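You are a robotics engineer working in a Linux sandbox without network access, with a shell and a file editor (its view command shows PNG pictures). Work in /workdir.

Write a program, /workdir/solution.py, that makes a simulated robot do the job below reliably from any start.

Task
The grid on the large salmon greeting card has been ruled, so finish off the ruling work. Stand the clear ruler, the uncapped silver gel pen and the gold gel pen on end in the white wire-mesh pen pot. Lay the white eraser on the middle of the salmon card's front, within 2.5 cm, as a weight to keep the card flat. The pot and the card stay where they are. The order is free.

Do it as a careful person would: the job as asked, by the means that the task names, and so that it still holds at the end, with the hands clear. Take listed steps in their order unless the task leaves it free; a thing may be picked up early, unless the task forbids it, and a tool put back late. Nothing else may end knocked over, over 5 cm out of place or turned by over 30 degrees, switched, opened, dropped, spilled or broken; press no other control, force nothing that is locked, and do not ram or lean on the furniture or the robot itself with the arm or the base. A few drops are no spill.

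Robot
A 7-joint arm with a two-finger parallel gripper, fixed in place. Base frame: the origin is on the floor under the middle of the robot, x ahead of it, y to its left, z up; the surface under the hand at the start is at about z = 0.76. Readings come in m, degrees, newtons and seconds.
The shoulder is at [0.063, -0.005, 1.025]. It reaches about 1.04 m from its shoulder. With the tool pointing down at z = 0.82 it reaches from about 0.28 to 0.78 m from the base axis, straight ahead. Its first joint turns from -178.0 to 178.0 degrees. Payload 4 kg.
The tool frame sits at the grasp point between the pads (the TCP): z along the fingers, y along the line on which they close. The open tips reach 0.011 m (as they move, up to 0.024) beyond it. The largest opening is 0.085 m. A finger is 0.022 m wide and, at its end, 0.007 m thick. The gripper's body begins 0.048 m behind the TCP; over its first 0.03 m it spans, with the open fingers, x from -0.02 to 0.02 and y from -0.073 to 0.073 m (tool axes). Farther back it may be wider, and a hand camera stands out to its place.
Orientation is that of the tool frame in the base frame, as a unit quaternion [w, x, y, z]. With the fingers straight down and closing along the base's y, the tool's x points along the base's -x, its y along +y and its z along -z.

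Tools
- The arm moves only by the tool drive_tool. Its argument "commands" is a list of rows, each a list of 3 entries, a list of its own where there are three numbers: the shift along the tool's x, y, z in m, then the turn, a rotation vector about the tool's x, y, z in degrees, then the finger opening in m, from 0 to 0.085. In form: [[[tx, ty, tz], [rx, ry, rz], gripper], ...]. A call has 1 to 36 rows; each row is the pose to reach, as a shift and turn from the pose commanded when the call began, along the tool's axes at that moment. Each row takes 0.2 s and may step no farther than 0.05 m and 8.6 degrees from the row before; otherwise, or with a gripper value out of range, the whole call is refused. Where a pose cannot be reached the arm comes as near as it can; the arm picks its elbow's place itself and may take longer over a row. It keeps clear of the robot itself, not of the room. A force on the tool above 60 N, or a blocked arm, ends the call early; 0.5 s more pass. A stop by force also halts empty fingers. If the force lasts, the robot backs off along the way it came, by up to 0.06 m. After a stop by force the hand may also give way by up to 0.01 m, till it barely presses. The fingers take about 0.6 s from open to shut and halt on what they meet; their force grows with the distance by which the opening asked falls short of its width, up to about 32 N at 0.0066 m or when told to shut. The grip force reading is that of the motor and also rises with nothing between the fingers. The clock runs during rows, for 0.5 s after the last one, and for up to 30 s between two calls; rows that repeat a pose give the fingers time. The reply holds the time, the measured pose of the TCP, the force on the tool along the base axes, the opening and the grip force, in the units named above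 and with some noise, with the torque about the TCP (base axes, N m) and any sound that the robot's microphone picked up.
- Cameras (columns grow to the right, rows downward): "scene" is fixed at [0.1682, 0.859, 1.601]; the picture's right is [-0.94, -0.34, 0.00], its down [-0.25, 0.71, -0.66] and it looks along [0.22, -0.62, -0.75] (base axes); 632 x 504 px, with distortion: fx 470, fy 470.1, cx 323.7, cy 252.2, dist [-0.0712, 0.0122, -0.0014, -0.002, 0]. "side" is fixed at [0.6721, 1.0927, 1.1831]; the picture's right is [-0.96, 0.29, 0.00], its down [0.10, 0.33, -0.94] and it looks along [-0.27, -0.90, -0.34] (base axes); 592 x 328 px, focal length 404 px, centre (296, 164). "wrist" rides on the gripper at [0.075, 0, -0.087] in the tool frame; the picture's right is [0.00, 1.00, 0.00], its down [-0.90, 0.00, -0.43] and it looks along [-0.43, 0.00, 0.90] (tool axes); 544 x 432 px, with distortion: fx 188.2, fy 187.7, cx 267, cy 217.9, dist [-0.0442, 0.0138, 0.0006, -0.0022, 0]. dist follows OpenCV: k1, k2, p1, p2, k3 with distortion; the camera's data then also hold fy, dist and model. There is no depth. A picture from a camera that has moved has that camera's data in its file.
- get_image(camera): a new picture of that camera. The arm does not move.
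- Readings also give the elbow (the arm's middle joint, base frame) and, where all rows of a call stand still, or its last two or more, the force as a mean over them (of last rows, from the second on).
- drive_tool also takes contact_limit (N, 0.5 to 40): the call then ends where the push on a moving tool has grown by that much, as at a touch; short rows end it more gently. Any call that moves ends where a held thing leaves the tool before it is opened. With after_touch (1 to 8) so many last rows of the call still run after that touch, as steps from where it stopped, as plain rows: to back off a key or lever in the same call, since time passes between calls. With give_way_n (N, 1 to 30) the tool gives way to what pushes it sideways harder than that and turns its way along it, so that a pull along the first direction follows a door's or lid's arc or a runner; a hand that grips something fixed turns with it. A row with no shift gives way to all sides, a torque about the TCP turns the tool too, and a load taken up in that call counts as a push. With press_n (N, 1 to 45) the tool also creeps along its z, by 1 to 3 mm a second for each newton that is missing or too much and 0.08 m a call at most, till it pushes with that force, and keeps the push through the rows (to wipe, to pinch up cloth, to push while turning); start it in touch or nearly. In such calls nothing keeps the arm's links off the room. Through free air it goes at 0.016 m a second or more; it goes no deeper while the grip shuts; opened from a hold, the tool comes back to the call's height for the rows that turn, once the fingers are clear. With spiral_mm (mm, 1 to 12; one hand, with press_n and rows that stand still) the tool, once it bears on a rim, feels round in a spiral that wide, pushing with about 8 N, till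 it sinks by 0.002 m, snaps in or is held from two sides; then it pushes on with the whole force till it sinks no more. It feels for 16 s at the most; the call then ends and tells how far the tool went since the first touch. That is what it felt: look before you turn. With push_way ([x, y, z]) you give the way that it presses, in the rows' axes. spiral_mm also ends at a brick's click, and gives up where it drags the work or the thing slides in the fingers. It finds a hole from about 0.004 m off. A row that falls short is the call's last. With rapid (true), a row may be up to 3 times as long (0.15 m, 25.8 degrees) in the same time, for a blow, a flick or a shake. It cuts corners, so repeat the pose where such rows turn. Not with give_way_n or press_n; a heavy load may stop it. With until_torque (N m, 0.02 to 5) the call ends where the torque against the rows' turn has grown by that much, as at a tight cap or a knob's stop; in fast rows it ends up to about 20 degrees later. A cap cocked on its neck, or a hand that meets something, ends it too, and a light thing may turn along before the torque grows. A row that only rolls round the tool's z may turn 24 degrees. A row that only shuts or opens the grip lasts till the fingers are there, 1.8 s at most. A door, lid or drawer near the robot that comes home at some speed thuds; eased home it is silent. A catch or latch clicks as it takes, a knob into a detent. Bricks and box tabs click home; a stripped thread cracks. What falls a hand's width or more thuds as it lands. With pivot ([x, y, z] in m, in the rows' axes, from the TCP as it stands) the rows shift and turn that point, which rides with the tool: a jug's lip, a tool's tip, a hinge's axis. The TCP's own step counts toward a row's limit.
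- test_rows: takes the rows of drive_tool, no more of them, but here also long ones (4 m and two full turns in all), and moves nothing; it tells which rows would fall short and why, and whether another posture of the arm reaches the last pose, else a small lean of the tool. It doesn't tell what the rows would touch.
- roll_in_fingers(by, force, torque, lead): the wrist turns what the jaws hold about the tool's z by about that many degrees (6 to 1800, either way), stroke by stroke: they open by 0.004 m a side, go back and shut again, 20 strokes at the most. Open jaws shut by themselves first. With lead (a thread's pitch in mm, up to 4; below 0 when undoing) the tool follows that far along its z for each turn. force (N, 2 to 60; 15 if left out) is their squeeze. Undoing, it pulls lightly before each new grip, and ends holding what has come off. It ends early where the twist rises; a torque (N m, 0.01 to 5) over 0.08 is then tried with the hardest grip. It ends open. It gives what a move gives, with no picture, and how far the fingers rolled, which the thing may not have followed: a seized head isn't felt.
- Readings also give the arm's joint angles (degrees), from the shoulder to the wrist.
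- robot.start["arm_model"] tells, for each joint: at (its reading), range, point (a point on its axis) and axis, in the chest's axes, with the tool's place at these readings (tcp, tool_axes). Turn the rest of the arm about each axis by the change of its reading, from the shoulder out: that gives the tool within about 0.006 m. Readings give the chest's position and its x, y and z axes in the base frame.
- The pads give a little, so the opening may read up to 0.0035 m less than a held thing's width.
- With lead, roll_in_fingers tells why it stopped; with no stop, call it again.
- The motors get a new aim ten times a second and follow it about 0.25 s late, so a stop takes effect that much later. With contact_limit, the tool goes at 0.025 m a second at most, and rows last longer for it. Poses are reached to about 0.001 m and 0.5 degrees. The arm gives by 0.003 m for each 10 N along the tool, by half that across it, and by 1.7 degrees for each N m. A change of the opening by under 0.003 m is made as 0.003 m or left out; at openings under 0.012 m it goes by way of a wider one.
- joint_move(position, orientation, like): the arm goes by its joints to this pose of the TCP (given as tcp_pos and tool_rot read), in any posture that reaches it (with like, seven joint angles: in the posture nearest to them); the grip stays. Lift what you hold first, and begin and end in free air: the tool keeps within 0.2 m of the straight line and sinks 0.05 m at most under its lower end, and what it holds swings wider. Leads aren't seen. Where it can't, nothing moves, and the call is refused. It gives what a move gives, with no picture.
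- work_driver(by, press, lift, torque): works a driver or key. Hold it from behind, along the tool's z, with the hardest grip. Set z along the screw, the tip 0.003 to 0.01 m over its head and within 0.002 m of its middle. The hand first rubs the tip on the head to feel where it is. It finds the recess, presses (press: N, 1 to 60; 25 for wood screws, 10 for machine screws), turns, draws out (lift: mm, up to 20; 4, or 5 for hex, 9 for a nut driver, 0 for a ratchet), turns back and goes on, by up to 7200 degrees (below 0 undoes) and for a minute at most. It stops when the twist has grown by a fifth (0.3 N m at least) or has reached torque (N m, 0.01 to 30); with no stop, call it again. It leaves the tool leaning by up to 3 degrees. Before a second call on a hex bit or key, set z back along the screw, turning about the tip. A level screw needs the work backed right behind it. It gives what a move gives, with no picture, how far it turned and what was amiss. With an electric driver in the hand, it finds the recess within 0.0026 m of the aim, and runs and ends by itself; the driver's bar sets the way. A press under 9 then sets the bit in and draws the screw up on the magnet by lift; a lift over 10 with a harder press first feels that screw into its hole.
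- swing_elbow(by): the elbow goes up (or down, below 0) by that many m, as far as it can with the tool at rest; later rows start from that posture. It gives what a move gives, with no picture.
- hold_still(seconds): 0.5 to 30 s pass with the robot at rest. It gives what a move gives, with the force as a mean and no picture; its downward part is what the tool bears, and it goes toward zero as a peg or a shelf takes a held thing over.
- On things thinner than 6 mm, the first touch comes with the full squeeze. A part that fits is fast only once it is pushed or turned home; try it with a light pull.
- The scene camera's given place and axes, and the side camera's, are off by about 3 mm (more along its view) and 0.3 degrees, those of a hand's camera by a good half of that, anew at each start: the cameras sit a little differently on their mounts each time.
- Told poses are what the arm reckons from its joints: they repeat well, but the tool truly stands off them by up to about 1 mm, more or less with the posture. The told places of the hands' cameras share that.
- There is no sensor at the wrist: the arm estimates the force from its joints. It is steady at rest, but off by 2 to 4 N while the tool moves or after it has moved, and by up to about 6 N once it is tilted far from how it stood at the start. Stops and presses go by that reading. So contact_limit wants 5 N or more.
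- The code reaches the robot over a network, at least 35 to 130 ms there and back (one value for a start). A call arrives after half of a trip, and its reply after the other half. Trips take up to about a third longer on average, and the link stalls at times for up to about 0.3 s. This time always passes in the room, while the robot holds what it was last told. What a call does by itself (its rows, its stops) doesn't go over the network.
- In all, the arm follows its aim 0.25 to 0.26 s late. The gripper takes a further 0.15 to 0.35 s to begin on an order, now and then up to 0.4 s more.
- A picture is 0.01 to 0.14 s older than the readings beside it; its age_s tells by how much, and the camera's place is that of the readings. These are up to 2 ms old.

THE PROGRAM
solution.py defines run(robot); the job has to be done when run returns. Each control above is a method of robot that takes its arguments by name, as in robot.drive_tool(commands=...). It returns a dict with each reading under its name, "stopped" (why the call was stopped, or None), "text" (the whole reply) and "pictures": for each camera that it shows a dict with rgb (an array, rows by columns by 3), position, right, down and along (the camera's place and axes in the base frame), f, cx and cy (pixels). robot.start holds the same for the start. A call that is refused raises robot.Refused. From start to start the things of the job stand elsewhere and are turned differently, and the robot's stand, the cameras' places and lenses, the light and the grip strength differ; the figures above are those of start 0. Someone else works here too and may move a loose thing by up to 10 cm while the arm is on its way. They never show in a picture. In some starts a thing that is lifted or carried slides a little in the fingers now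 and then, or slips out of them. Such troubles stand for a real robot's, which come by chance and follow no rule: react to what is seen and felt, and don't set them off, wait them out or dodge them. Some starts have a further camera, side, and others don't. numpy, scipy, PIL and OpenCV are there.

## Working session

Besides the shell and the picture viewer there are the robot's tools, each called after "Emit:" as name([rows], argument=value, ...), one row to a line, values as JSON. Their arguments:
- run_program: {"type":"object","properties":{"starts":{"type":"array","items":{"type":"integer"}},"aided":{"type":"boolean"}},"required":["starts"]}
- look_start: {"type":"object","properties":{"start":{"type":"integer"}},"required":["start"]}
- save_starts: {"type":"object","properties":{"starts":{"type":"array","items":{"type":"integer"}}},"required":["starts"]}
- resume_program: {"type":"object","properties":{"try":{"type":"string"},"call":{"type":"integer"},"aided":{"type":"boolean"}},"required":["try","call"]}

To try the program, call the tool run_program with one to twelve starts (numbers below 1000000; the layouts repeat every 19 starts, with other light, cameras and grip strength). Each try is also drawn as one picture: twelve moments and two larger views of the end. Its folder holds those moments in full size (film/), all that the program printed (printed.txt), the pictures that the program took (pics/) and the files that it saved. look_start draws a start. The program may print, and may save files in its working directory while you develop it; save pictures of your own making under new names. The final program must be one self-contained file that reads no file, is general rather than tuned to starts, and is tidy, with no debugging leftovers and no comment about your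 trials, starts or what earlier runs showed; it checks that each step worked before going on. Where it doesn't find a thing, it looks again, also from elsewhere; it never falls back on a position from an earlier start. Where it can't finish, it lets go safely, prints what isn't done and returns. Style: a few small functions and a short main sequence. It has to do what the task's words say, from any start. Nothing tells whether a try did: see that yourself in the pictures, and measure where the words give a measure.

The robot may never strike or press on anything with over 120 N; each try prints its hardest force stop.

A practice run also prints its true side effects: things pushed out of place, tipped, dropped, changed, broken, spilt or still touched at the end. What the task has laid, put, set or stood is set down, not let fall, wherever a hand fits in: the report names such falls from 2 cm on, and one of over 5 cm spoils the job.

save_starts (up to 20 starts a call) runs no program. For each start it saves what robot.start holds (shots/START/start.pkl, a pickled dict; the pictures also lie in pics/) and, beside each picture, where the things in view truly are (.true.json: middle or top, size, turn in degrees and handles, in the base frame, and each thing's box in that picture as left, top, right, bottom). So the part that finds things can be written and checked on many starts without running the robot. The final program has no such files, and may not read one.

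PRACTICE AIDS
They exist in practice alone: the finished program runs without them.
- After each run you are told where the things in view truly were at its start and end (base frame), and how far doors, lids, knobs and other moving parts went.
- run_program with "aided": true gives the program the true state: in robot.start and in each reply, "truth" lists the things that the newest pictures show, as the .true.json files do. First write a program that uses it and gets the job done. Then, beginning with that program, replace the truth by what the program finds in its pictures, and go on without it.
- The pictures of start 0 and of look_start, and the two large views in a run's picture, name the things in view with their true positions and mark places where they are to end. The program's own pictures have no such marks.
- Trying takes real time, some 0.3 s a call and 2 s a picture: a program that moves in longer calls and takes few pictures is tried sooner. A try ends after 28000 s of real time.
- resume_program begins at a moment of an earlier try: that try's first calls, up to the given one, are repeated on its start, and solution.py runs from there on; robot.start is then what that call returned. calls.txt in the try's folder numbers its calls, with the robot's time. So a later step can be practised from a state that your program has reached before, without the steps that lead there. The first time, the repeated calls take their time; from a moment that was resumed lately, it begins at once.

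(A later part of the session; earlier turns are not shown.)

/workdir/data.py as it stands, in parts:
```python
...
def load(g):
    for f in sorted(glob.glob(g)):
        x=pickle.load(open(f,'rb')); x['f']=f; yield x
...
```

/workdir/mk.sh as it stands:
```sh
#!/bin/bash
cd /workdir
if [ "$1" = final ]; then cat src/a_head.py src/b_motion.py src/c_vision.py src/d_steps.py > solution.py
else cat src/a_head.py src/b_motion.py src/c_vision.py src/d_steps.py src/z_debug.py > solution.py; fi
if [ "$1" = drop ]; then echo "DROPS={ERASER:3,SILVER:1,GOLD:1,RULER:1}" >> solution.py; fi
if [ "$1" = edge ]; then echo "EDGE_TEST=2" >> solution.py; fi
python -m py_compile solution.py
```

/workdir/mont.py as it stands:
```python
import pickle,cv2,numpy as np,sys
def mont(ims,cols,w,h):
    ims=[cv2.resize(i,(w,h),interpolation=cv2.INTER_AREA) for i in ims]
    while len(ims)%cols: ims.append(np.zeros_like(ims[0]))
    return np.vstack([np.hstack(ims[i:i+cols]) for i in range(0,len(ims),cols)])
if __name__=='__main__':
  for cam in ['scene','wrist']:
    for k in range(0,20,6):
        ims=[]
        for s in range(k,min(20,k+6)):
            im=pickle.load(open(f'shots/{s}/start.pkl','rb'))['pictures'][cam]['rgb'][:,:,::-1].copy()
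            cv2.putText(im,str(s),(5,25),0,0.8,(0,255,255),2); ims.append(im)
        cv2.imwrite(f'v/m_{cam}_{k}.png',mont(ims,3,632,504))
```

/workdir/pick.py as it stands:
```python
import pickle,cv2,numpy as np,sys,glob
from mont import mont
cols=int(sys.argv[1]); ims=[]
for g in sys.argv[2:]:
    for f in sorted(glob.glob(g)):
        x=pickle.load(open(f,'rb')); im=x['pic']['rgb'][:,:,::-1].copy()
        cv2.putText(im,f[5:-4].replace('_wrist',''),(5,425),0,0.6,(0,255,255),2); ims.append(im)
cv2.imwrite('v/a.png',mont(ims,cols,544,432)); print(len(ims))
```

Emit:
run_program(starts=[304,305,306,307,308,309,310,311,312,313])

```text
start 304: the program ran to its end; ended at 332 s after 169 calls; force stops 0; side effects: none; picture: runs/029_start304/film.png
truly, at the start (base frame, m): clear ruler middle [0.223, 0.459, 0.761], turned -91.0 degrees; pen pot middle [0.374, 0.073, 0.809], turned 32.0 degrees; silver gel pen middle [0.38, 0.28, 0.764], turned -90.0 degrees; gold gel pen middle [0.38, 0.45, 0.765], turned -90.0 degrees; eraser middle [0.438, 0.584, 0.766], turned -90.0 degrees; card front top [0.721, 0.35, 0.767], turned -90.0 degrees; glue stick cap middle [0.645, 0.025, 0.835], turned -90.0 degrees; blue note card middle [0.522, 0.045, 0.76], turned -85.0 degrees; green note card middle [0.53, 0.155, 0.76], turned -107.0 degrees; glue stick middle [0.645, 0.025, 0.801], turned -90.0 degrees; red paint pan middle [0.49, -0.05, 0.766], turned -90.0 degrees; blue paint pan middle [0.498, -0.103, 0.766], turned -90.0 degrees; art brush middle [0.55, -0.11, 0.765], turned 86.0 degrees; grey pen cap middle [0.671, 0.166, 0.765], turned 60.0 degrees; green finished card cover middle [0.862, -0.015, 1.13], turned to 55.0 degrees (shut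 1.0, open 178.0); white card offcut middle [0.695, 0.185, 0.76], turned -15.0 degrees
truly, at the end (base frame, m): clear ruler middle [0.392, 0.045, 0.868], turned -58.0 degrees; pen pot middle [0.374, 0.073, 0.809], turned 32.0 degrees; silver gel pen middle [0.359, 0.062, 0.83], turned -147.0 degrees; gold gel pen middle [0.366, 0.098, 0.833], turned -149.0 degrees; eraser middle [0.725, 0.348, 0.767], turned -152.0 degrees; card front top [0.722, 0.35, 0.761], turned -90.0 degrees; glue stick cap middle [0.645, 0.025, 0.835], turned -90.0 degrees; gold pen cap middle [0.372, 0.109, 0.882], turned -151.0 degrees; glue stick middle [0.645, 0.025, 0.801], turned -90.0 degrees; green finished card cover middle [0.862, -0.015, 1.13], turned to 55.0 degrees (shut 1.0, open 178.0); green note card middle [0.53, 0.155, 0.76], turned -107.0 degrees; grey pen cap middle [0.671, 0.166, 0.765], turned 60.0 degrees; blue note card middle [0.522, 0.045, 0.76], turned -85.0 degrees; white card offcut middle [0.695, 0.185, 0.76], turned -15.0 degrees; green pen cap middle [0.752, 0.083, 0.766], turned 89.0 degrees; blue stick-on gem middle [0.726, 0.029, 0.763], turned -90.0 degrees
truly, parts that move: green finished card cover turns from 1 (shut) to 178 (open) degrees: 55 at the start, 55 to 55 on the way, 55 at the end; heat tool switch slides from 0 (shut) to 13 (open) mm: 0 at the start, 0 to 0 on the way, 0 at the end; card cover turns from 0 (shut) to 178 (open) degrees: 4.9 at the start, -0 to 4.9 on the way, 0.4 at the end
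Done.

start 305: the program ran to its end; ended at 401 s after 209 calls; force stops 0; side effects: none; picture: runs/029_start305/film.png
truly, at the start (base frame, m): clear ruler middle [0.256, 0.353, 0.761], turned -99.0 degrees; pen pot middle [0.402, 0.03, 0.809], turned 172.0 degrees; silver gel pen middle [0.38, 0.28, 0.764], turned -90.0 degrees; gold gel pen middle [0.38, 0.45, 0.765], turned -90.0 degrees; eraser middle [0.444, 0.583, 0.766], turned -90.0 degrees; card front top [0.721, 0.35, 0.767], turned -90.0 degrees; green note card middle [0.53, 0.155, 0.76], turned -107.0 degrees; glue stick cap middle [0.645, 0.025, 0.835], turned -90.0 degrees; blue note card middle [0.522, 0.045, 0.76], turned -85.0 degrees; glue stick middle [0.645, 0.025, 0.801], turned -90.0 degrees; red paint pan middle [0.49, -0.05, 0.766], turned -90.0 degrees; grey pen cap middle [0.671, 0.166, 0.765], turned 60.0 degrees; white card offcut middle [0.695, 0.185, 0.76], turned -15.0 degrees; blue paint pan middle [0.498, -0.103, 0.766], turned -90.0 degrees; gold pen cap middle [0.433, 0.449, 0.766], turned -90.0 degrees; art brush middle [0.55, -0.11, 0.765], turned 86.0 degrees
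truly, at the end (base frame, m): clear ruler middle [0.412, -0.001, 0.86], turned -71.0 degrees; pen pot middle [0.402, 0.03, 0.809], turned 172.0 degrees; silver gel pen middle [0.394, 0.028, 0.825], turned 171.0 degrees; gold gel pen middle [0.411, 0.042, 0.827], turned -128.0 degrees; eraser middle [0.725, 0.349, 0.767], turned -152.0 degrees; card front top [0.722, 0.35, 0.761], turned -90.0 degrees; glue stick cap middle [0.645, 0.025, 0.835], turned -90.0 degrees; gold pen cap middle [0.436, 0.04, 0.87], turned -156.0 degrees; glue stick middle [0.645, 0.025, 0.801], turned -90.0 degrees; green note card middle [0.53, 0.155, 0.76], turned -107.0 degrees; green finished card cover middle [0.862, -0.015, 1.13], turned to 55.0 degrees (shut 1.0, open 178.0); grey pen cap middle [0.671, 0.166, 0.765], turned 60.0 degrees; blue note card middle [0.522, 0.045, 0.76], turned -85.0 degrees; white card offcut middle [0.695, 0.185, 0.76], turned -15.0 degrees; green pen cap middle [0.752, 0.083, 0.766], turned 89.0 degrees; blue stick-on gem middle [0.726, 0.029, 0.763], turned -90.0 degrees
truly, parts that move: heat tool switch slides from 0 (shut) to 13 (open) mm: 0 at the start, 0 to 0 on the way, 0 at the end; card cover turns from 0 (shut) to 178 (open) degrees: 4.9 at the start, -0 to 4.9 on the way, 0.4 at the end; embossing press lever turns from 0 (shut) to 50 (open) degrees: -0 at the start, -0 to -0 on the way, -0 at the end; green finished card cover turns from 1 (shut) to 178 (open) degrees: 55 at the start, 55 to 55 on the way, 55 at the end
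Setback: the gold gel pen could not be made out in the fingers.
Done.

start 306: the program ran to its end; ended at 649 s after 321 calls; force stops 0; side effects: none; picture: runs/029_start306/film.png
truly, at the start (base frame, m): clear ruler middle [0.43, 0.326, 0.761], turned -6.0 degrees; pen pot middle [0.397, 0.044, 0.809], turned -50.0 degrees; silver gel pen middle [0.38, 0.23, 0.764], turned -90.0 degrees; gold gel pen middle [0.38, 0.4, 0.765], turned -90.0 degrees; eraser middle [0.376, 0.539, 0.766], turned -90.0 degrees; card front top [0.721, 0.3, 0.767], turned -90.0 degrees; green note card middle [0.53, 0.105, 0.76], turned -107.0 degrees
truly, at the end (base frame, m): clear ruler middle [0.4, 0.012, 0.86], turned -81.0 degrees; pen pot middle [0.397, 0.044, 0.809], turned -50.0 degrees; silver gel pen middle [0.392, 0.038, 0.824], turned 176.0 degrees; gold gel pen middle [0.404, 0.052, 0.826], turned -119.0 degrees; eraser middle [0.724, 0.298, 0.767], turned -155.0 degrees; card front top [0.722, 0.3, 0.761], turned -90.0 degrees; glue stick cap middle [0.645, -0.025, 0.835], turned -90.0 degrees; gold pen cap middle [0.432, 0.05, 0.868], turned -113.0 degrees; glue stick middle [0.645, -0.025, 0.801], turned -90.0 degrees; grey pen cap middle [0.671, 0.116, 0.765], turned 60.0 degrees; green note card middle [0.53, 0.105, 0.76], turned -107.0 degrees; green finished card cover middle [0.862, -0.065, 1.13], turned to 55.0 degrees (shut 1.0, open 178.0); blue note card middle [0.522, -0.005, 0.76], turned -85.0 degrees; white card offcut middle [0.695, 0.135, 0.76], turned -15.0 degrees; green pen cap middle [0.752, 0.033, 0.766], turned 89.0 degrees; blue stick-on gem middle [0.726, -0.021, 0.763], turned -90.0 degrees
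truly, parts that move: heat tool switch slides from 0 (shut) to 13 (open) mm: 0 at the start, 0 to 0 on the way, 0 at the end; card cover turns from 0 (shut) to 178 (open) degrees: 4.9 at the start, 0.1 to 4.9 on the way, 0.3 at the end; embossing press lever turns from 0 (shut) to 50 (open) degrees: -0 at the start, -0 to -0 on the way, -0 at the end; green finished card cover turns from 1 (shut) to 178 (open) degrees: 55 at the start, 55 to 55 on the way, 55 at the end
Setback: the move was stopped in row 7: the held thing left the tool; the commanded pose is now the measured one.
Setback: the eraser was not found.
Setback: the move was stopped in row 1: the held thing left the tool; the commanded pose is now the measured one.
Setback: the clear ruler has slipped out.
Done.

start 307: the program ran to its end; ended at 343 s after 181 calls; force stops 0; side effects: none; picture: runs/029_start307/film.png
truly, at the start (base frame, m): clear ruler middle [0.244, 0.449, 0.761], turned 108.0 degrees; pen pot middle [0.362, 0.039, 0.809], turned -110.0 degrees; silver gel pen middle [0.38, 0.18, 0.764], turned -90.0 degrees; gold gel pen middle [0.38, 0.35, 0.765], turned -90.0 degrees; eraser middle [0.422, 0.46, 0.766], turned -90.0 degrees; card front top [0.721, 0.25, 0.767], turned -90.0 degrees; gold pen cap middle [0.433, 0.349, 0.766], turned -90.0 degrees; green note card middle [0.53, 0.055, 0.76], turned -107.0 degrees
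truly, at the end (base frame, m): clear ruler middle [0.375, 0.011, 0.858], turned 114.0 degrees; pen pot middle [0.362, 0.039, 0.809], turned -110.0 degrees; silver gel pen middle [0.358, 0.028, 0.827], turned -150.0 degrees; gold gel pen middle [0.369, 0.049, 0.826], turned -144.0 degrees; eraser middle [0.724, 0.25, 0.767], turned -159.0 degrees; card front top [0.722, 0.25, 0.761], turned -90.0 degrees; glue stick cap middle [0.645, -0.075, 0.835], turned -90.0 degrees; gold pen cap middle [0.395, 0.048, 0.869], turned -138.0 degrees; glue stick middle [0.645, -0.075, 0.801], turned -90.0 degrees; grey pen cap middle [0.671, 0.066, 0.765], turned 60.0 degrees; green note card middle [0.53, 0.055, 0.76], turned -107.0 degrees; green finished card cover middle [0.862, -0.115, 1.13], turned to 55.0 degrees (shut 1.0, open 178.0); white card offcut middle [0.695, 0.085, 0.76], turned -15.0 degrees; blue note card middle [0.522, -0.055, 0.76], turned -85.0 degrees; green pen cap middle [0.752, -0.017, 0.766], turned 89.0 degrees; pink pen cap middle [0.777, 0.031, 0.766], turned 84.0 degrees
truly, parts that move: heat tool switch slides from 0 (shut) to 13 (open) mm: 0 at the start, 0 to 0 on the way, 0 at the end; card cover turns from 0 (shut) to 178 (open) degrees: 4.9 at the start, -0 to 4.9 on the way, 0.4 at the end; embossing press lever turns from 0 (shut) to 50 (open) degrees: -0 at the start, -0 to -0 on the way, -0 at the end; green finished card cover turns from 1 (shut) to 178 (open) degrees: 55 at the start, 55 to 55 on the way, 55 at the end
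Done.

start 308: the program ran to its end; ended at 377 s after 175 calls; force stops 0; side effects: none; picture: runs/029_start308/film.png
truly, at the start (base frame, m): clear ruler middle [0.326, 0.339, 0.761], turned 2.0 degrees; pen pot middle [0.42, 0.068, 0.809], turned 143.0 degrees; silver gel pen middle [0.43, 0.28, 0.764], turned -90.0 degrees; gold gel pen middle [0.43, 0.45, 0.765], turned -90.0 degrees; eraser middle [0.453, 0.576, 0.766], turned -90.0 degrees; card front top [0.771, 0.35, 0.767], turned -90.0 degrees
truly, at the end (base frame, m): clear ruler middle [0.435, 0.04, 0.869], turned 120.0 degrees; pen pot middle [0.42, 0.067, 0.809], turned 143.0 degrees; silver gel pen middle [0.4, 0.06, 0.831], turned -121.0 degrees; gold gel pen middle [0.409, 0.091, 0.833], turned -152.0 degrees; eraser middle [0.772, 0.349, 0.767], turned -154.0 degrees; card front top [0.772, 0.35, 0.761], turned -90.0 degrees; gold pen cap middle [0.414, 0.103, 0.882], turned -157.0 degrees; glue stick cap middle [0.695, 0.025, 0.835], turned -90.0 degrees; glue stick middle [0.695, 0.025, 0.801], turned -90.0 degrees; blue note card middle [0.572, 0.045, 0.76], turned -85.0 degrees; green note card middle [0.58, 0.155, 0.76], turned -107.0 degrees; grey pen cap middle [0.721, 0.166, 0.765], turned 60.0 degrees; red paint pan middle [0.54, -0.05, 0.766], turned -90.0 degrees; green finished card cover middle [0.912, -0.015, 1.13], turned to 55.0 degrees (shut 1.0, open 178.0); white card offcut middle [0.745, 0.185, 0.76], turned -15.0 degrees; art brush middle [0.6, -0.11, 0.765], turned 86.0 degrees
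truly, parts that move: heat tool switch slides from 0 (shut) to 13 (open) mm: 0 at the start, 0 to 0 on the way, 0 at the end; card cover turns from 0 (shut) to 178 (open) degrees: 4.9 at the start, -0 to 4.9 on the way, 0.3 at the end; green finished card cover turns from 1 (shut) to 178 (open) degrees: 55 at the start, 55 to 55 on the way, 55 at the end
Done.

start 309: the program ran to its end; ended at 330 s after 163 calls; force stops 0; side effects: none; picture: runs/029_start309/film.png
truly, at the start (base frame, m): clear ruler middle [0.271, 0.339, 0.761], turned 90.0 degrees; pen pot middle [0.316, 0.022, 0.809], turned -167.0 degrees; silver gel pen middle [0.38, 0.28, 0.764], turned -90.0 degrees; gold gel pen middle [0.38, 0.45, 0.765], turned -90.0 degrees; eraser middle [0.375, 0.552, 0.766], turned -90.0 degrees; card front top [0.721, 0.35, 0.767], turned -90.0 degrees
truly, at the end (base frame, m): clear ruler middle [0.328, -0.009, 0.868], turned 110.0 degrees; pen pot middle [0.316, 0.022, 0.809], turned -167.0 degrees; silver gel pen middle [0.302, 0.008, 0.831], turned -147.0 degrees; gold gel pen middle [0.32, 0.031, 0.825], turned -176.0 degrees; eraser middle [0.724, 0.348, 0.767], turned -152.0 degrees; card front top [0.722, 0.35, 0.761], turned -90.0 degrees; glue stick cap middle [0.645, 0.025, 0.835], turned -90.0 degrees; glue stick middle [0.645, 0.025, 0.801], turned -90.0 degrees; green finished card cover middle [0.862, -0.015, 1.13], turned to 55.0 degrees (shut 1.0, open 178.0); green note card middle [0.53, 0.155, 0.76], turned -107.0 degrees; grey pen cap middle [0.671, 0.166, 0.765], turned 60.0 degrees; blue note card middle [0.522, 0.045, 0.76], turned -85.0 degrees; gold pen cap middle [0.345, 0.041, 0.868], turned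 -179.0 degrees; white card offcut middle [0.695, 0.185, 0.76], turned -15.0 degrees; green pen cap middle [0.752, 0.083, 0.766], turned 89.0 degrees; blue stick-on gem middle [0.726, 0.029, 0.763], turned -90.0 degrees
truly, parts that move: heat tool switch slides from 0 (shut) to 13 (open) mm: 0 at the start, 0 to 0 on the way, 0 at the end; card cover turns from 0 (shut) to 178 (open) degrees: 4.9 at the start, -0 to 4.9 on the way, 0.3 at the end; green finished card cover turns from 1 (shut) to 178 (open) degrees: 55 at the start, 55 to 55 on the way, 55 at the end
Done.

start 310: the program ran to its end; ended at 348 s after 173 calls; force stops 0; side effects: none; picture: runs/029_start310/film.png
truly, at the start (base frame, m): clear ruler middle [0.322, 0.48, 0.761], turned -13.0 degrees; pen pot middle [0.344, 0.051, 0.809], turned -33.0 degrees; silver gel pen middle [0.43, 0.23, 0.764], turned -90.0 degrees; gold gel pen middle [0.43, 0.4, 0.765], turned -90.0 degrees; eraser middle [0.49, 0.528, 0.766], turned -90.0 degrees; card front top [0.771, 0.3, 0.767], turned -90.0 degrees
truly, at the end (base frame, m): clear ruler middle [0.357, 0.024, 0.855], turned 117.0 degrees; pen pot middle [0.344, 0.051, 0.809], turned -33.0 degrees; silver gel pen middle [0.335, 0.045, 0.825], turned -111.0 degrees; gold gel pen middle [0.337, 0.079, 0.832], turned -168.0 degrees; eraser middle [0.772, 0.298, 0.767], turned -157.0 degrees; card front top [0.772, 0.3, 0.761], turned -90.0 degrees; glue stick cap middle [0.695, -0.025, 0.835], turned -90.0 degrees; glue stick middle [0.695, -0.025, 0.801], turned -90.0 degrees; green note card middle [0.58, 0.105, 0.76], turned -107.0 degrees; gold pen cap middle [0.351, 0.086, 0.882], turned -163.0 degrees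; blue note card middle [0.572, -0.005, 0.76], turned -85.0 degrees; grey pen cap middle [0.721, 0.116, 0.765], turned 60.0 degrees; white card offcut middle [0.745, 0.135, 0.76], turned -15.0 degrees; red paint pan middle [0.54, -0.1, 0.766], turned -90.0 degrees; green finished card cover middle [0.912, -0.065, 1.13], turned to 55.0 degrees (shut 1.0, open 178.0); blue stick-on gem middle [0.776, -0.021, 0.763], turned -90.0 degrees
truly, parts that move: heat tool switch slides from 0 (shut) to 13 (open) mm: 0 at the start, 0 to 0 on the way, 0 at the end; card cover turns from 0 (shut) to 178 (open) degrees: 4.9 at the start, -0 to 4.9 on the way, 0.3 at the end; embossing press lever turns from 0 (shut) to 50 (open) degrees: -0 at the start, -0 to -0 on the way, -0 at the end; green ink pad lid turns from 0 (shut) to 115 (open) degrees: -0 at the start, -0 to -0 on the way, -0 at the end; green finished card cover turns from 1 (shut) to 178 (open) degrees: 55 at the start, 55 to 55 on the way, 55 at the end
Done.

start 311: the program ran to its end; ended at 354 s after 167 calls; force stops 0; side effects: none; picture: runs/029_start311/film.png
truly, at the start (base frame, m): clear ruler middle [0.313, 0.345, 0.761], turned 1.0 degrees; pen pot middle [0.353, 0.009, 0.809], turned -77.0 degrees; silver gel pen middle [0.38, 0.28, 0.764], turned -90.0 degrees; gold gel pen middle [0.38, 0.45, 0.765], turned -90.0 degrees; eraser middle [0.43, 0.58, 0.766], turned -90.0 degrees; card front top [0.721, 0.35, 0.767], turned -90.0 degrees; glue stick cap middle [0.645, 0.025, 0.835], turned -90.0 degrees; blue note card middle [0.522, 0.045, 0.76], turned -85.0 degrees; green note card middle [0.53, 0.155, 0.76], turned -107.0 degrees; red paint pan middle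 [0.49, -0.05, 0.766], turned -90.0 degrees; glue stick middle [0.645, 0.025, 0.801], turned -90.0 degrees; blue paint pan middle [0.498, -0.103, 0.766], turned -90.0 degrees; art brush middle [0.55, -0.11, 0.765], turned 86.0 degrees; grey pen cap middle [0.671, 0.166, 0.765], turned 60.0 degrees; green finished card cover middle [0.862, -0.015, 1.13], turned to 55.0 degrees (shut 1.0, open 178.0); green paint pan middle [0.487, -0.175, 0.766], turned -90.0 degrees
truly, at the end (base frame, m): clear ruler middle [0.361, -0.021, 0.857], turned 104.0 degrees; pen pot middle [0.353, 0.009, 0.809], turned -77.0 degrees; silver gel pen middle [0.35, 0.001, 0.824], turned -156.0 degrees; gold gel pen middle [0.36, 0.019, 0.825], turned -138.0 degrees; eraser middle [0.723, 0.347, 0.767], turned -152.0 degrees; card front top [0.721, 0.35, 0.761], turned -90.0 degrees; glue stick cap middle [0.645, 0.025, 0.835], turned -90.0 degrees; glue stick middle [0.645, 0.025, 0.801], turned -90.0 degrees; gold pen cap middle [0.387, 0.018, 0.868], turned -128.0 degrees; green finished card cover middle [0.862, -0.015, 1.13], turned to 55.0 degrees (shut 1.0, open 178.0); green note card middle [0.53, 0.155, 0.76], turned -107.0 degrees; grey pen cap middle [0.671, 0.166, 0.765], turned 60.0 degrees; blue note card middle [0.522, 0.045, 0.76], turned -85.0 degrees; white card offcut middle [0.695, 0.185, 0.76], turned -15.0 degrees; green pen cap middle [0.752, 0.083, 0.766], turned 89.0 degrees; blue stick-on gem middle [0.726, 0.029, 0.763], turned -90.0 degrees
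truly, parts that move: green finished card cover turns from 1 (shut) to 178 (open) degrees: 55 at the start, 55 to 55 on the way, 55 at the end; heat tool switch slides from 0 (shut) to 13 (open) mm: 0 at the start, 0 to 0 on the way, 0 at the end; card cover turns from 0 (shut) to 178 (open) degrees: 4.9 at the start, -0 to 4.9 on the way, 0.3 at the end
Done.

start 312: the program ran to its end; ended at 428 s after 218 calls; force stops 0; side effects: none; picture: runs/029_start312/film.png
truly, at the start (base frame, m): clear ruler middle [0.423, 0.365, 0.761], turned 26.0 degrees; pen pot middle [0.322, 0.202, 0.809], turned -145.0 degrees; silver gel pen middle [0.43, 0.28, 0.764], turned -90.0 degrees; gold gel pen middle [0.43, 0.45, 0.765], turned -90.0 degrees; eraser middle [0.456, 0.579, 0.766], turned -90.0 degrees; card front top [0.771, 0.35, 0.767], turned -90.0 degrees
truly, at the end (base frame, m): clear ruler middle [0.348, 0.182, 0.869], turned 143.0 degrees; pen pot middle [0.322, 0.202, 0.809], turned -145.0 degrees; silver gel pen middle [0.313, 0.187, 0.829], turned -154.0 degrees; gold gel pen middle [0.306, 0.222, 0.833], turned -134.0 degrees; eraser middle [0.776, 0.348, 0.767], turned -154.0 degrees; card front top [0.772, 0.35, 0.761], turned -90.0 degrees; glue stick cap middle [0.695, 0.025, 0.835], turned -90.0 degrees; glue stick middle [0.695, 0.025, 0.801], turned -90.0 degrees; blue note card middle [0.572, 0.045, 0.76], turned -85.0 degrees; green note card middle [0.58, 0.155, 0.76], turned -107.0 degrees; grey pen cap middle [0.721, 0.166, 0.765], turned 60.0 degrees; red paint pan middle [0.54, -0.05, 0.766], turned -90.0 degrees; green finished card cover middle [0.912, -0.015, 1.13], turned to 55.0 degrees (shut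 1.0, open 178.0); white card offcut middle [0.745, 0.185, 0.76], turned -15.0 degrees; art brush middle [0.6, -0.11, 0.765], turned 86.0 degrees; blue stick-on gem middle [0.776, 0.029, 0.763], turned -90.0 degrees
truly, parts that move: heat tool switch slides from 0 (shut) to 13 (open) mm: 0 at the start, 0 to 0 on the way, 0 at the end; card cover turns from 0 (shut) to 178 (open) degrees: 4.9 at the start, -0 to 4.9 on the way, 0.3 at the end; embossing press lever turns from 0 (shut) to 50 (open) degrees: -0 at the start, -0 to -0 on the way, -0 at the end; embossing press ram slides from 0 (shut) to 18 (open) mm: -0 at the start, -0 to -0 on the way, -0 at the end; green ink pad lid turns from 0 (shut) to 115 (open) degrees: -0 at the start, -0 to -0 on the way, -0 at the end; green finished card cover turns from 1 (shut) to 178 (open) degrees: 55 at the start, 55 to 55 on the way, 55 at the end
Setback: the move was stopped in row 5: the held thing left the tool; the commanded pose is now the measured one.
Setback: the move was stopped in row 14: the held thing left the tool; the commanded pose is now the measured one.
Done.

start 313: the program ran to its end; ended at 590 s after 287 calls; force stops 0; side effects: none; picture: runs/029_start313/film.png
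truly, at the start (base frame, m): clear ruler middle [0.283, 0.142, 0.761], turned -99.0 degrees; pen pot middle [0.444, 0.323, 0.809], turned -177.0 degrees; silver gel pen middle [0.43, 0.23, 0.764], turned -90.0 degrees; gold gel pen middle [0.43, 0.4, 0.765], turned -90.0 degrees; eraser middle [0.452, 0.504, 0.766], turned -90.0 degrees; card front top [0.771, 0.3, 0.767], turned -90.0 degrees
truly, at the end (base frame, m): clear ruler middle [0.472, 0.307, 0.869], turned -26.0 degrees; pen pot middle [0.444, 0.323, 0.809], turned -177.0 degrees; silver gel pen middle [0.444, 0.332, 0.822], turned 77.0 degrees; gold gel pen middle [0.437, 0.305, 0.833], turned 26.0 degrees; eraser middle [0.775, 0.301, 0.767], turned -158.0 degrees; card front top [0.772, 0.3, 0.761], turned -90.0 degrees; glue stick cap middle [0.695, -0.025, 0.835], turned -90.0 degrees; glue stick middle [0.695, -0.025, 0.801], turned -90.0 degrees; green note card middle [0.58, 0.105, 0.76], turned -107.0 degrees; blue note card middle [0.572, -0.005, 0.76], turned -85.0 degrees; grey pen cap middle [0.721, 0.116, 0.765], turned 60.0 degrees; red paint pan middle [0.54, -0.1, 0.766], turned -90.0 degrees; white card offcut middle [0.745, 0.135, 0.76], turned -15.0 degrees; green finished card cover middle [0.912, -0.065, 1.13], turned to 55.0 degrees (shut 1.0, open 178.0); blue stick-on gem middle [0.776, -0.021, 0.763], turned -90.0 degrees; green pen cap middle [0.802, 0.033, 0.766], turned 89.0 degrees
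truly, parts that move: heat tool switch slides from 0 (shut) to 13 (open) mm: 0 at the start, 0 to 0 on the way, 0 at the end; card cover turns from 0 (shut) to 178 (open) degrees: 4.9 at the start, -0 to 4.9 on the way, 0.4 at the end; embossing press lever turns from 0 (shut) to 50 (open) degrees: -0 at the start, -0 to -0 on the way, -0 at the end; punch catch drawer slides from 0 (shut) to 115 (open) mm: 0 at the start, 0 to 0 on the way, 0 at the end; green finished card cover turns from 1 (shut) to 178 (open) degrees: 55 at the start, 55 to 55 on the way, 55 at the end
Setback: the move was stopped in row 10: the held thing left the tool; the commanded pose is now the measured one.
Setback: the eraser was not found.
Setback: the move was stopped in row 3: the held thing left the tool; the commanded pose is now the measured one.
Setback: the eraser was not found.
Setback: the move was stopped in row 4: the held thing left the tool; the commanded pose is now the measured one.
Done.
```

```bash
cd /workdir && cp solution.py final_a.py && ./mk.sh
```

```text
(no output)
```

Emit:
run_program(starts=[305,306,313], aided=true)

```text
start 305: the program ran to its end; ended at 380 s after 183 calls; force stops 0; side effects: none; picture: runs/030_start305/film.png
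truly, at the start (base frame, m): clear ruler middle [0.256, 0.353, 0.761], turned -99.0 degrees; pen pot middle [0.402, 0.03, 0.809], turned 172.0 degrees; silver gel pen middle [0.38, 0.28, 0.764], turned -90.0 degrees; gold gel pen middle [0.38, 0.45, 0.765], turned -90.0 degrees; eraser middle [0.444, 0.583, 0.766], turned -90.0 degrees; card front top [0.721, 0.35, 0.767], turned -90.0 degrees; green note card middle [0.53, 0.155, 0.76], turned -107.0 degrees; glue stick cap middle [0.645, 0.025, 0.835], turned -90.0 degrees; blue note card middle [0.522, 0.045, 0.76], turned -85.0 degrees; glue stick middle [0.645, 0.025, 0.801], turned -90.0 degrees; red paint pan middle [0.49, -0.05, 0.766], turned -90.0 degrees; grey pen cap middle [0.671, 0.166, 0.765], turned 60.0 degrees; white card offcut middle [0.695, 0.185, 0.76], turned -15.0 degrees; blue paint pan middle [0.498, -0.103, 0.766], turned -90.0 degrees; gold pen cap middle [0.433, 0.449, 0.766], turned -90.0 degrees; art brush middle [0.55, -0.11, 0.765], turned 86.0 degrees
truly, at the end (base frame, m): clear ruler middle [0.412, 0.0, 0.869], turned -66.0 degrees; pen pot middle [0.402, 0.03, 0.809], turned 172.0 degrees; silver gel pen middle [0.382, 0.023, 0.831], turned -132.0 degrees; gold gel pen middle [0.394, 0.055, 0.833], turned -159.0 degrees; eraser middle [0.725, 0.349, 0.767], turned -152.0 degrees; card front top [0.722, 0.35, 0.761], turned -90.0 degrees; glue stick cap middle [0.645, 0.025, 0.835], turned -90.0 degrees; gold pen cap middle [0.4, 0.066, 0.882], turned -163.0 degrees; glue stick middle [0.645, 0.025, 0.801], turned -90.0 degrees; green note card middle [0.53, 0.155, 0.76], turned -107.0 degrees; green finished card cover middle [0.862, -0.015, 1.13], turned to 55.0 degrees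 (shut 1.0, open 178.0); grey pen cap middle [0.671, 0.166, 0.765], turned 60.0 degrees; blue note card middle [0.522, 0.045, 0.76], turned -85.0 degrees; white card offcut middle [0.695, 0.185, 0.76], turned -15.0 degrees; green pen cap middle [0.752, 0.083, 0.766], turned 89.0 degrees; blue stick-on gem middle [0.726, 0.029, 0.763], turned -90.0 degrees
truly, parts that move: heat tool switch slides from 0 (shut) to 13 (open) mm: 0 at the start, 0 to 0 on the way, 0 at the end; card cover turns from 0 (shut) to 178 (open) degrees: 4.9 at the start, -0 to 4.9 on the way, 0.3 at the end; green finished card cover turns from 1 (shut) to 178 (open) degrees: 55 at the start, 55 to 55 on the way, 55 at the end
Setback: the move was stopped in row 8: the held thing left the tool; the commanded pose is now the measured one.
Done.
t 379.7 pictures 48

start 306: the program ran to its end; ended at 433 s after 202 calls; force stops 0; side effects: none; picture: runs/030_start306/film.png
truly, at the start (base frame, m): clear ruler middle [0.43, 0.326, 0.761], turned -6.0 degrees; pen pot middle [0.397, 0.044, 0.809], turned -50.0 degrees; silver gel pen middle [0.38, 0.23, 0.764], turned -90.0 degrees; gold gel pen middle [0.38, 0.4, 0.765], turned -90.0 degrees; eraser middle [0.376, 0.539, 0.766], turned -90.0 degrees; card front top [0.721, 0.3, 0.767], turned -90.0 degrees; green note card middle [0.53, 0.105, 0.76], turned -107.0 degrees
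truly, at the end (base frame, m): clear ruler middle [0.41, 0.003, 0.857], turned 141.0 degrees; pen pot middle [0.388, 0.023, 0.809], turned -56.0 degrees; silver gel pen middle [0.381, 0.016, 0.825], turned -139.0 degrees; gold gel pen middle [0.392, 0.044, 0.829], turned -154.0 degrees; eraser middle [0.724, 0.298, 0.767], turned -156.0 degrees; card front top [0.722, 0.3, 0.761], turned -90.0 degrees; glue stick cap middle [0.645, -0.025, 0.835], turned -90.0 degrees; gold pen cap middle [0.414, 0.046, 0.875], turned -146.0 degrees; glue stick middle [0.645, -0.025, 0.801], turned -90.0 degrees; grey pen cap middle [0.671, 0.116, 0.765], turned 60.0 degrees; green note card middle [0.53, 0.105, 0.76], turned -107.0 degrees; green finished card cover middle [0.862, -0.065, 1.13], turned to 55.0 degrees (shut 1.0, open 178.0); blue note card middle [0.522, -0.005, 0.76], turned -85.0 degrees; white card offcut middle [0.695, 0.135, 0.76], turned -15.0 degrees; green pen cap middle [0.752, 0.033, 0.766], turned 89.0 degrees; blue stick-on gem middle [0.726, -0.021, 0.763], turned -90.0 degrees
truly, parts that move: heat tool switch slides from 0 (shut) to 13 (open) mm: 0 at the start, 0 to 0 on the way, 0 at the end; card cover turns from 0 (shut) to 178 (open) degrees: 4.9 at the start, -0 to 4.9 on the way, 0.3 at the end; green finished card cover turns from 1 (shut) to 178 (open) degrees: 55 at the start, 55 to 55 on the way, 55 at the end
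Setback: the move was stopped in row 10: the held thing left the tool; the commanded pose is now the measured one.
Done.
t 432.6 pictures 56

start 313: the program ran to its end; ended at 437 s after 197 calls; force stops 0; side effects: none; picture: runs/030_start313/film.png
truly, at the start (base frame, m): clear ruler middle [0.283, 0.142, 0.761], turned -99.0 degrees; pen pot middle [0.444, 0.323, 0.809], turned -177.0 degrees; silver gel pen middle [0.43, 0.23, 0.764], turned -90.0 degrees; gold gel pen middle [0.43, 0.4, 0.765], turned -90.0 degrees; eraser middle [0.452, 0.504, 0.766], turned -90.0 degrees; card front top [0.771, 0.3, 0.767], turned -90.0 degrees
truly, at the end (base frame, m): clear ruler middle [0.473, 0.308, 0.869], turned -25.0 degrees; pen pot middle [0.444, 0.323, 0.809], turned -177.0 degrees; silver gel pen middle [0.443, 0.331, 0.822], turned -156.0 degrees; gold gel pen middle [0.442, 0.306, 0.832], turned 25.0 degrees; eraser middle [0.775, 0.299, 0.767], turned -157.0 degrees; card front top [0.772, 0.3, 0.761], turned -90.0 degrees; glue stick cap middle [0.695, -0.025, 0.835], turned -90.0 degrees; glue stick middle [0.695, -0.025, 0.801], turned -90.0 degrees; green note card middle [0.58, 0.105, 0.76], turned -107.0 degrees; blue note card middle [0.572, -0.005, 0.76], turned -85.0 degrees; grey pen cap middle [0.721, 0.116, 0.765], turned 60.0 degrees; red paint pan middle [0.54, -0.1, 0.766], turned -90.0 degrees; white card offcut middle [0.745, 0.135, 0.76], turned -15.0 degrees; green finished card cover middle [0.912, -0.065, 1.13], turned to 55.0 degrees (shut 1.0, open 178.0); blue stick-on gem middle [0.776, -0.021, 0.763], turned -90.0 degrees; green pen cap middle [0.802, 0.033, 0.766], turned 89.0 degrees
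truly, parts that move: heat tool switch slides from 0 (shut) to 13 (open) mm: 0 at the start, 0 to 0 on the way, 0 at the end; card cover turns from 0 (shut) to 178 (open) degrees: 4.9 at the start, -0 to 4.9 on the way, 0.4 at the end; green finished card cover turns from 1 (shut) to 178 (open) degrees: 55 at the start, 55 to 55 on the way, 55 at the end
Setback: the move was stopped in row 15: the held thing left the tool; the commanded pose is now the measured one.
Done.
t 436.8 pictures 53
```

View /workdir/runs/029_start306/film.png

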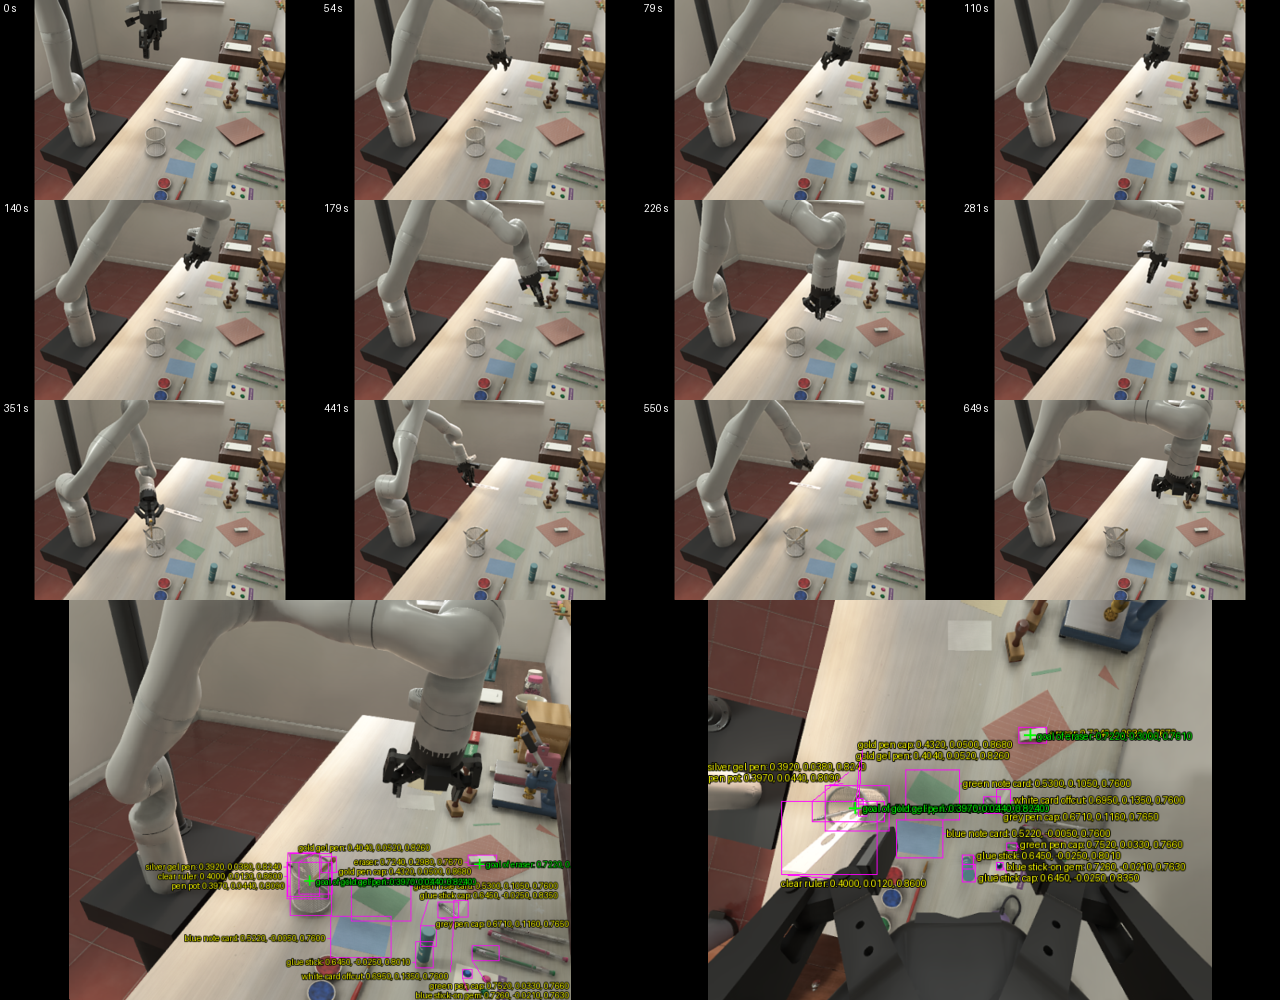

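```bash
cd /workdir && python st.py runs/030_* | grep -v "^(" ; grep -n "pen pot\|SETB\|^touch\|^hold" runs/030_start306/log.txt | cut -c1-110 | tail -32
```

```text
== runs/030_start305 Setback: the move was stopped in row 8: the held thing left the tool; the commanded pose is now the measured one. | Done. | t 379.7 pictures 48 | 
    STOP stopped in row 8: the held thing left the tool; the commanded pose is now the measured one
    SETBACK
    touch seat True left 17.8
    touch seat True left 18.0
    hold 41 clear ruler 0.45 pivot 10 slide 0 err [ 0.  0. -1.]
    hold 44 clear ruler 0.60 pivot 10 slide 0 err [ 0.  0. -1.]
    touch seat True left 20.7
== runs/030_start306 Setback: the move was stopped in row 10: the held thing left the tool; the commanded pose is now the measured one. | Done. | t 432.6 pictures 56 | 
    STOP stopped in row 10: the held thing left the tool; the commanded pose is now the measured on
    SETBACK
    fit 11 eraser reach 0.12 0.32 [0.498 0.514] 14 err [-111.  254.]
    hold 28 silver gel pen 0.28 pivot 0 slide 0 err [ 2.  2. -0.]
    touch seat True left 18.5
    touch seat True left 17.6
    fit 48 pen pot reach 0.12 0.20 [0.398 0.052] 0 err [1. 8.]
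    touch seat True left 20.6
== runs/030_start313 Setback: the move was stopped in row 15: the held thing left the tool; the commanded pose is now the measured one. | Done. | t 436.8 pictures 53 | 
    STOP stopped in row 15: the held thing left the tool; the commanded pose is now the measured on
    SETBACK
    fit 11 eraser reach 0.12 0.31 [0.546 0.514] 13 err [-49. 209.]
    hold 24 gold gel pen 0.73 pivot 0 slide -1 err [10. -0.  2.]
    hold 27 gold gel pen 0.79 pivot 0 slide 0 err [10. -1.  2.]
    touch seat True left 22.4
    touch seat True left 23.0
9:fit 1 pen pot reach 0.3 0.56 [0.398 0.046] 0 err [1. 2.]
10:fit 2 pen pot reach 0.3 0.16 [0.634 0.496] 0 err [237. 452.]
11:fit 3 pen pot reach 0.3 0.19 [0.63  0.672] 0 err [233. 628.]
12:fit 4 pen pot reach 0.3 0.23 [0.838 0.506] 0 err [441. 462.]
34:fit 5 pen pot reach 0.12 0.64 [0.396 0.046] 0 err [-1.  2.]
46:touch pick_up True left 3.1
53:SETBACK
78:touch pick_up True left 3.4
89:touch lay_eraser True left 13.5
107:touch pick_up True left 5.3
116:hold 24 silver gel pen 0.71 pivot 0 slide -1 err [ 2.  0. -2.]
117:fit 24 pen pot reach 0.12 0.26 [0.394 0.042] 0 err [-3. -2.]
120:fit 27 pen pot reach 0.12 0.55 [0.396 0.046] 0 err [-1.  2.]
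124:hold 28 silver gel pen 0.28 pivot 0 slide 0 err [ 2.  2. -0.]
128:touch seat True left 18.5
136:fit 31 pen pot reach 0.12 0.54 [0.396 0.046] 0 err [-1.  2.]
147:touch pick_up True left 4.7
156:hold 35 gold gel pen 0.76 pivot 0 slide 0 err [-1. -1.  0.]
157:fit 35 pen pot reach 0.12 0.29 [0.394 0.044] 0 err [-3.  0.]
160:fit 38 pen pot reach 0.12 0.60 [0.396 0.046] 0 err [-1.  2.]
164:hold 39 gold gel pen 0.63 pivot 0 slide 0 err [-1. -1.  1.]
168:touch seat True left 17.6
176:fit 42 pen pot reach 0.12 0.57 [0.396 0.048] 0 err [-1.  4.]
187:touch slide_ruler True left 7.6
214:hold 48 clear ruler 0.65 pivot 4 slide -1 err [-0. -0.  1.]
215:fit 48 pen pot reach 0.12 0.20 [0.398 0.052] 0 err [1. 8.]
218:fit 51 pen pot reach 0.12 0.36 [0.396 0.046] 0 err [-1.  2.]
222:hold 52 clear ruler 0.61 pivot 4 slide -1 err [-0. -0.  1.]
226:touch seat True left 20.6
234:fit 55 pen pot reach 0.12 0.41 [0.386 0.026] 0 err [-2.  3.]
```

```bash
cd /workdir && sed -n 221,233p runs/030_start306/log.txt | cut -c1-190; python pick.py 3 runs/030_start306/p052* runs/030_start306/p054* runs/030_start306/p055* runs/030_start306/p048* runs/030_start306/p051* runs/030_start306/p028*; python - <<'E'
import pickle,glob
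for n in (48,51,52,54,55):
    d=pickle.load(open(glob.glob(f'/workdir/runs/030_start306/p{n:03d}*')[0],'rb')); print(n,[(k[:6],d['truth'][k]['centre']) for k in('pen pot','silver gel pen','gold gel pen','clear ruler')])
E
```

```text
      drive_tool 2 398.4 [0.4012, 0.0365, 1.0956] [32.2, 15.9, -23.4, 111.1, 54.6, 96.0, 43.8] [1.7, 0.2, -0.5] 0.0325 24.0  
hold 52 clear ruler 0.61 pivot 4 slide -1 err [-0. -0.  1.]
      drive_tool 2 400.3 [0.401, 0.0363, 1.0954] [35.1, 17.9, -23.5, 114.5, 57.9, 97.9, 38.4] [1.7, 0.0, 0.2] 0.0325 23.4  
      drive_tool 29 406.8 [0.401, 0.0363, 1.0106] [37.1, 28.2, -22.3, 121.0, 59.4, 91.0, 23.3] [2.5, -1.6, 0.8] 0.0325 23.8  
      drive_tool 29 412.3 [0.401, 0.0354, 0.945] [39.0, 38.2, -20.3, 123.7, 62.1, 86.4, 12.4] [1.5, -0.5, -0.4] 0.0325 24.0 stopped in row 24: the force on the tool changed by as much as was
touch seat True left 20.6
      drive_tool 2 413.3 [0.4098, 0.0196, 0.9465] [32.8, 32.6, -21.5, 125.0, 63.1, 80.7, 18.3] [1.2, -0.8, -0.7] 0.0325 23.3  
      drive_tool 3 415.0 [0.41, 0.0188, 0.9466] [32.7, 32.6, -21.4, 125.1, 63.2, 80.6, 18.3] [1.2, 0.0, 0.1] 0.0481 0.1  
      drive_tool 6 416.9 [0.4101, 0.0192, 0.9962] [31.3, 25.2, -22.7, 122.3, 60.2, 84.2, 27.5] [2.3, -0.1, -0.6] 0.0481 0.0  
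      drive_tool 2 417.9 [0.4099, 0.0195, 1.0608] [29.6, 17.1, -23.5, 117.2, 57.4, 89.1, 39.5] [1.8, -0.7, -0.3] 0.0481 0.1  
      drive_tool 11 420.8 [0.4102, 0.019, 1.0606] [-10.5, 9.7, -7.2, 94.1, -7.3, 81.2, 123.3] [0.6, -1.0, 0.5] 0.0481 0.0  
      drive_tool 3 422.4 [0.4102, 0.0195, 1.061] [-10.5, 9.7, -7.2, 94.0, -7.3, 81.3, 123.1] [-0.3, -0.9, -0.1] 0.0851 0.1  
      joint_move 0 424.2 [0.4376, -0.0998, 1.0598] [-32.0, 18.7, 0.0, 86.7, -21.7, 87.8, 123.1] [-0.8, 0.0, -0.6] 0.0851 0.1  
6
48 [('pen po', [0.397, 0.044, 0.809]), ('silver', [0.395, 0.036, 0.824]), ('gold g', [0.392, 0.07, 0.833]), ('clear ', [0.459, 0.11, 0.99])]
51 [('pen po', [0.397, 0.044, 0.809]), ('silver', [0.395, 0.036, 0.824]), ('gold g', [0.392, 0.07, 0.833]), ('clear ', [0.44, -0.022, 1.032])]
52 [('pen po', [0.397, 0.044, 0.809]), ('silver', [0.395, 0.036, 0.824]), ('gold g', [0.392, 0.07, 0.833]), ('clear ', [0.405, 0.029, 1.02])]
54 [('pen po', [0.397, 0.044, 0.809]), ('silver', [0.395, 0.036, 0.824]), ('gold g', [0.392, 0.07, 0.833]), ('clear ', [0.401, 0.036, 1.02])]
55 [('pen po', [0.388, 0.023, 0.809]), ('silver', [0.381, 0.016, 0.825]), ('gold g', [0.392, 0.044, 0.829]), ('clear ', [0.41, 0.003, 0.857])]
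```

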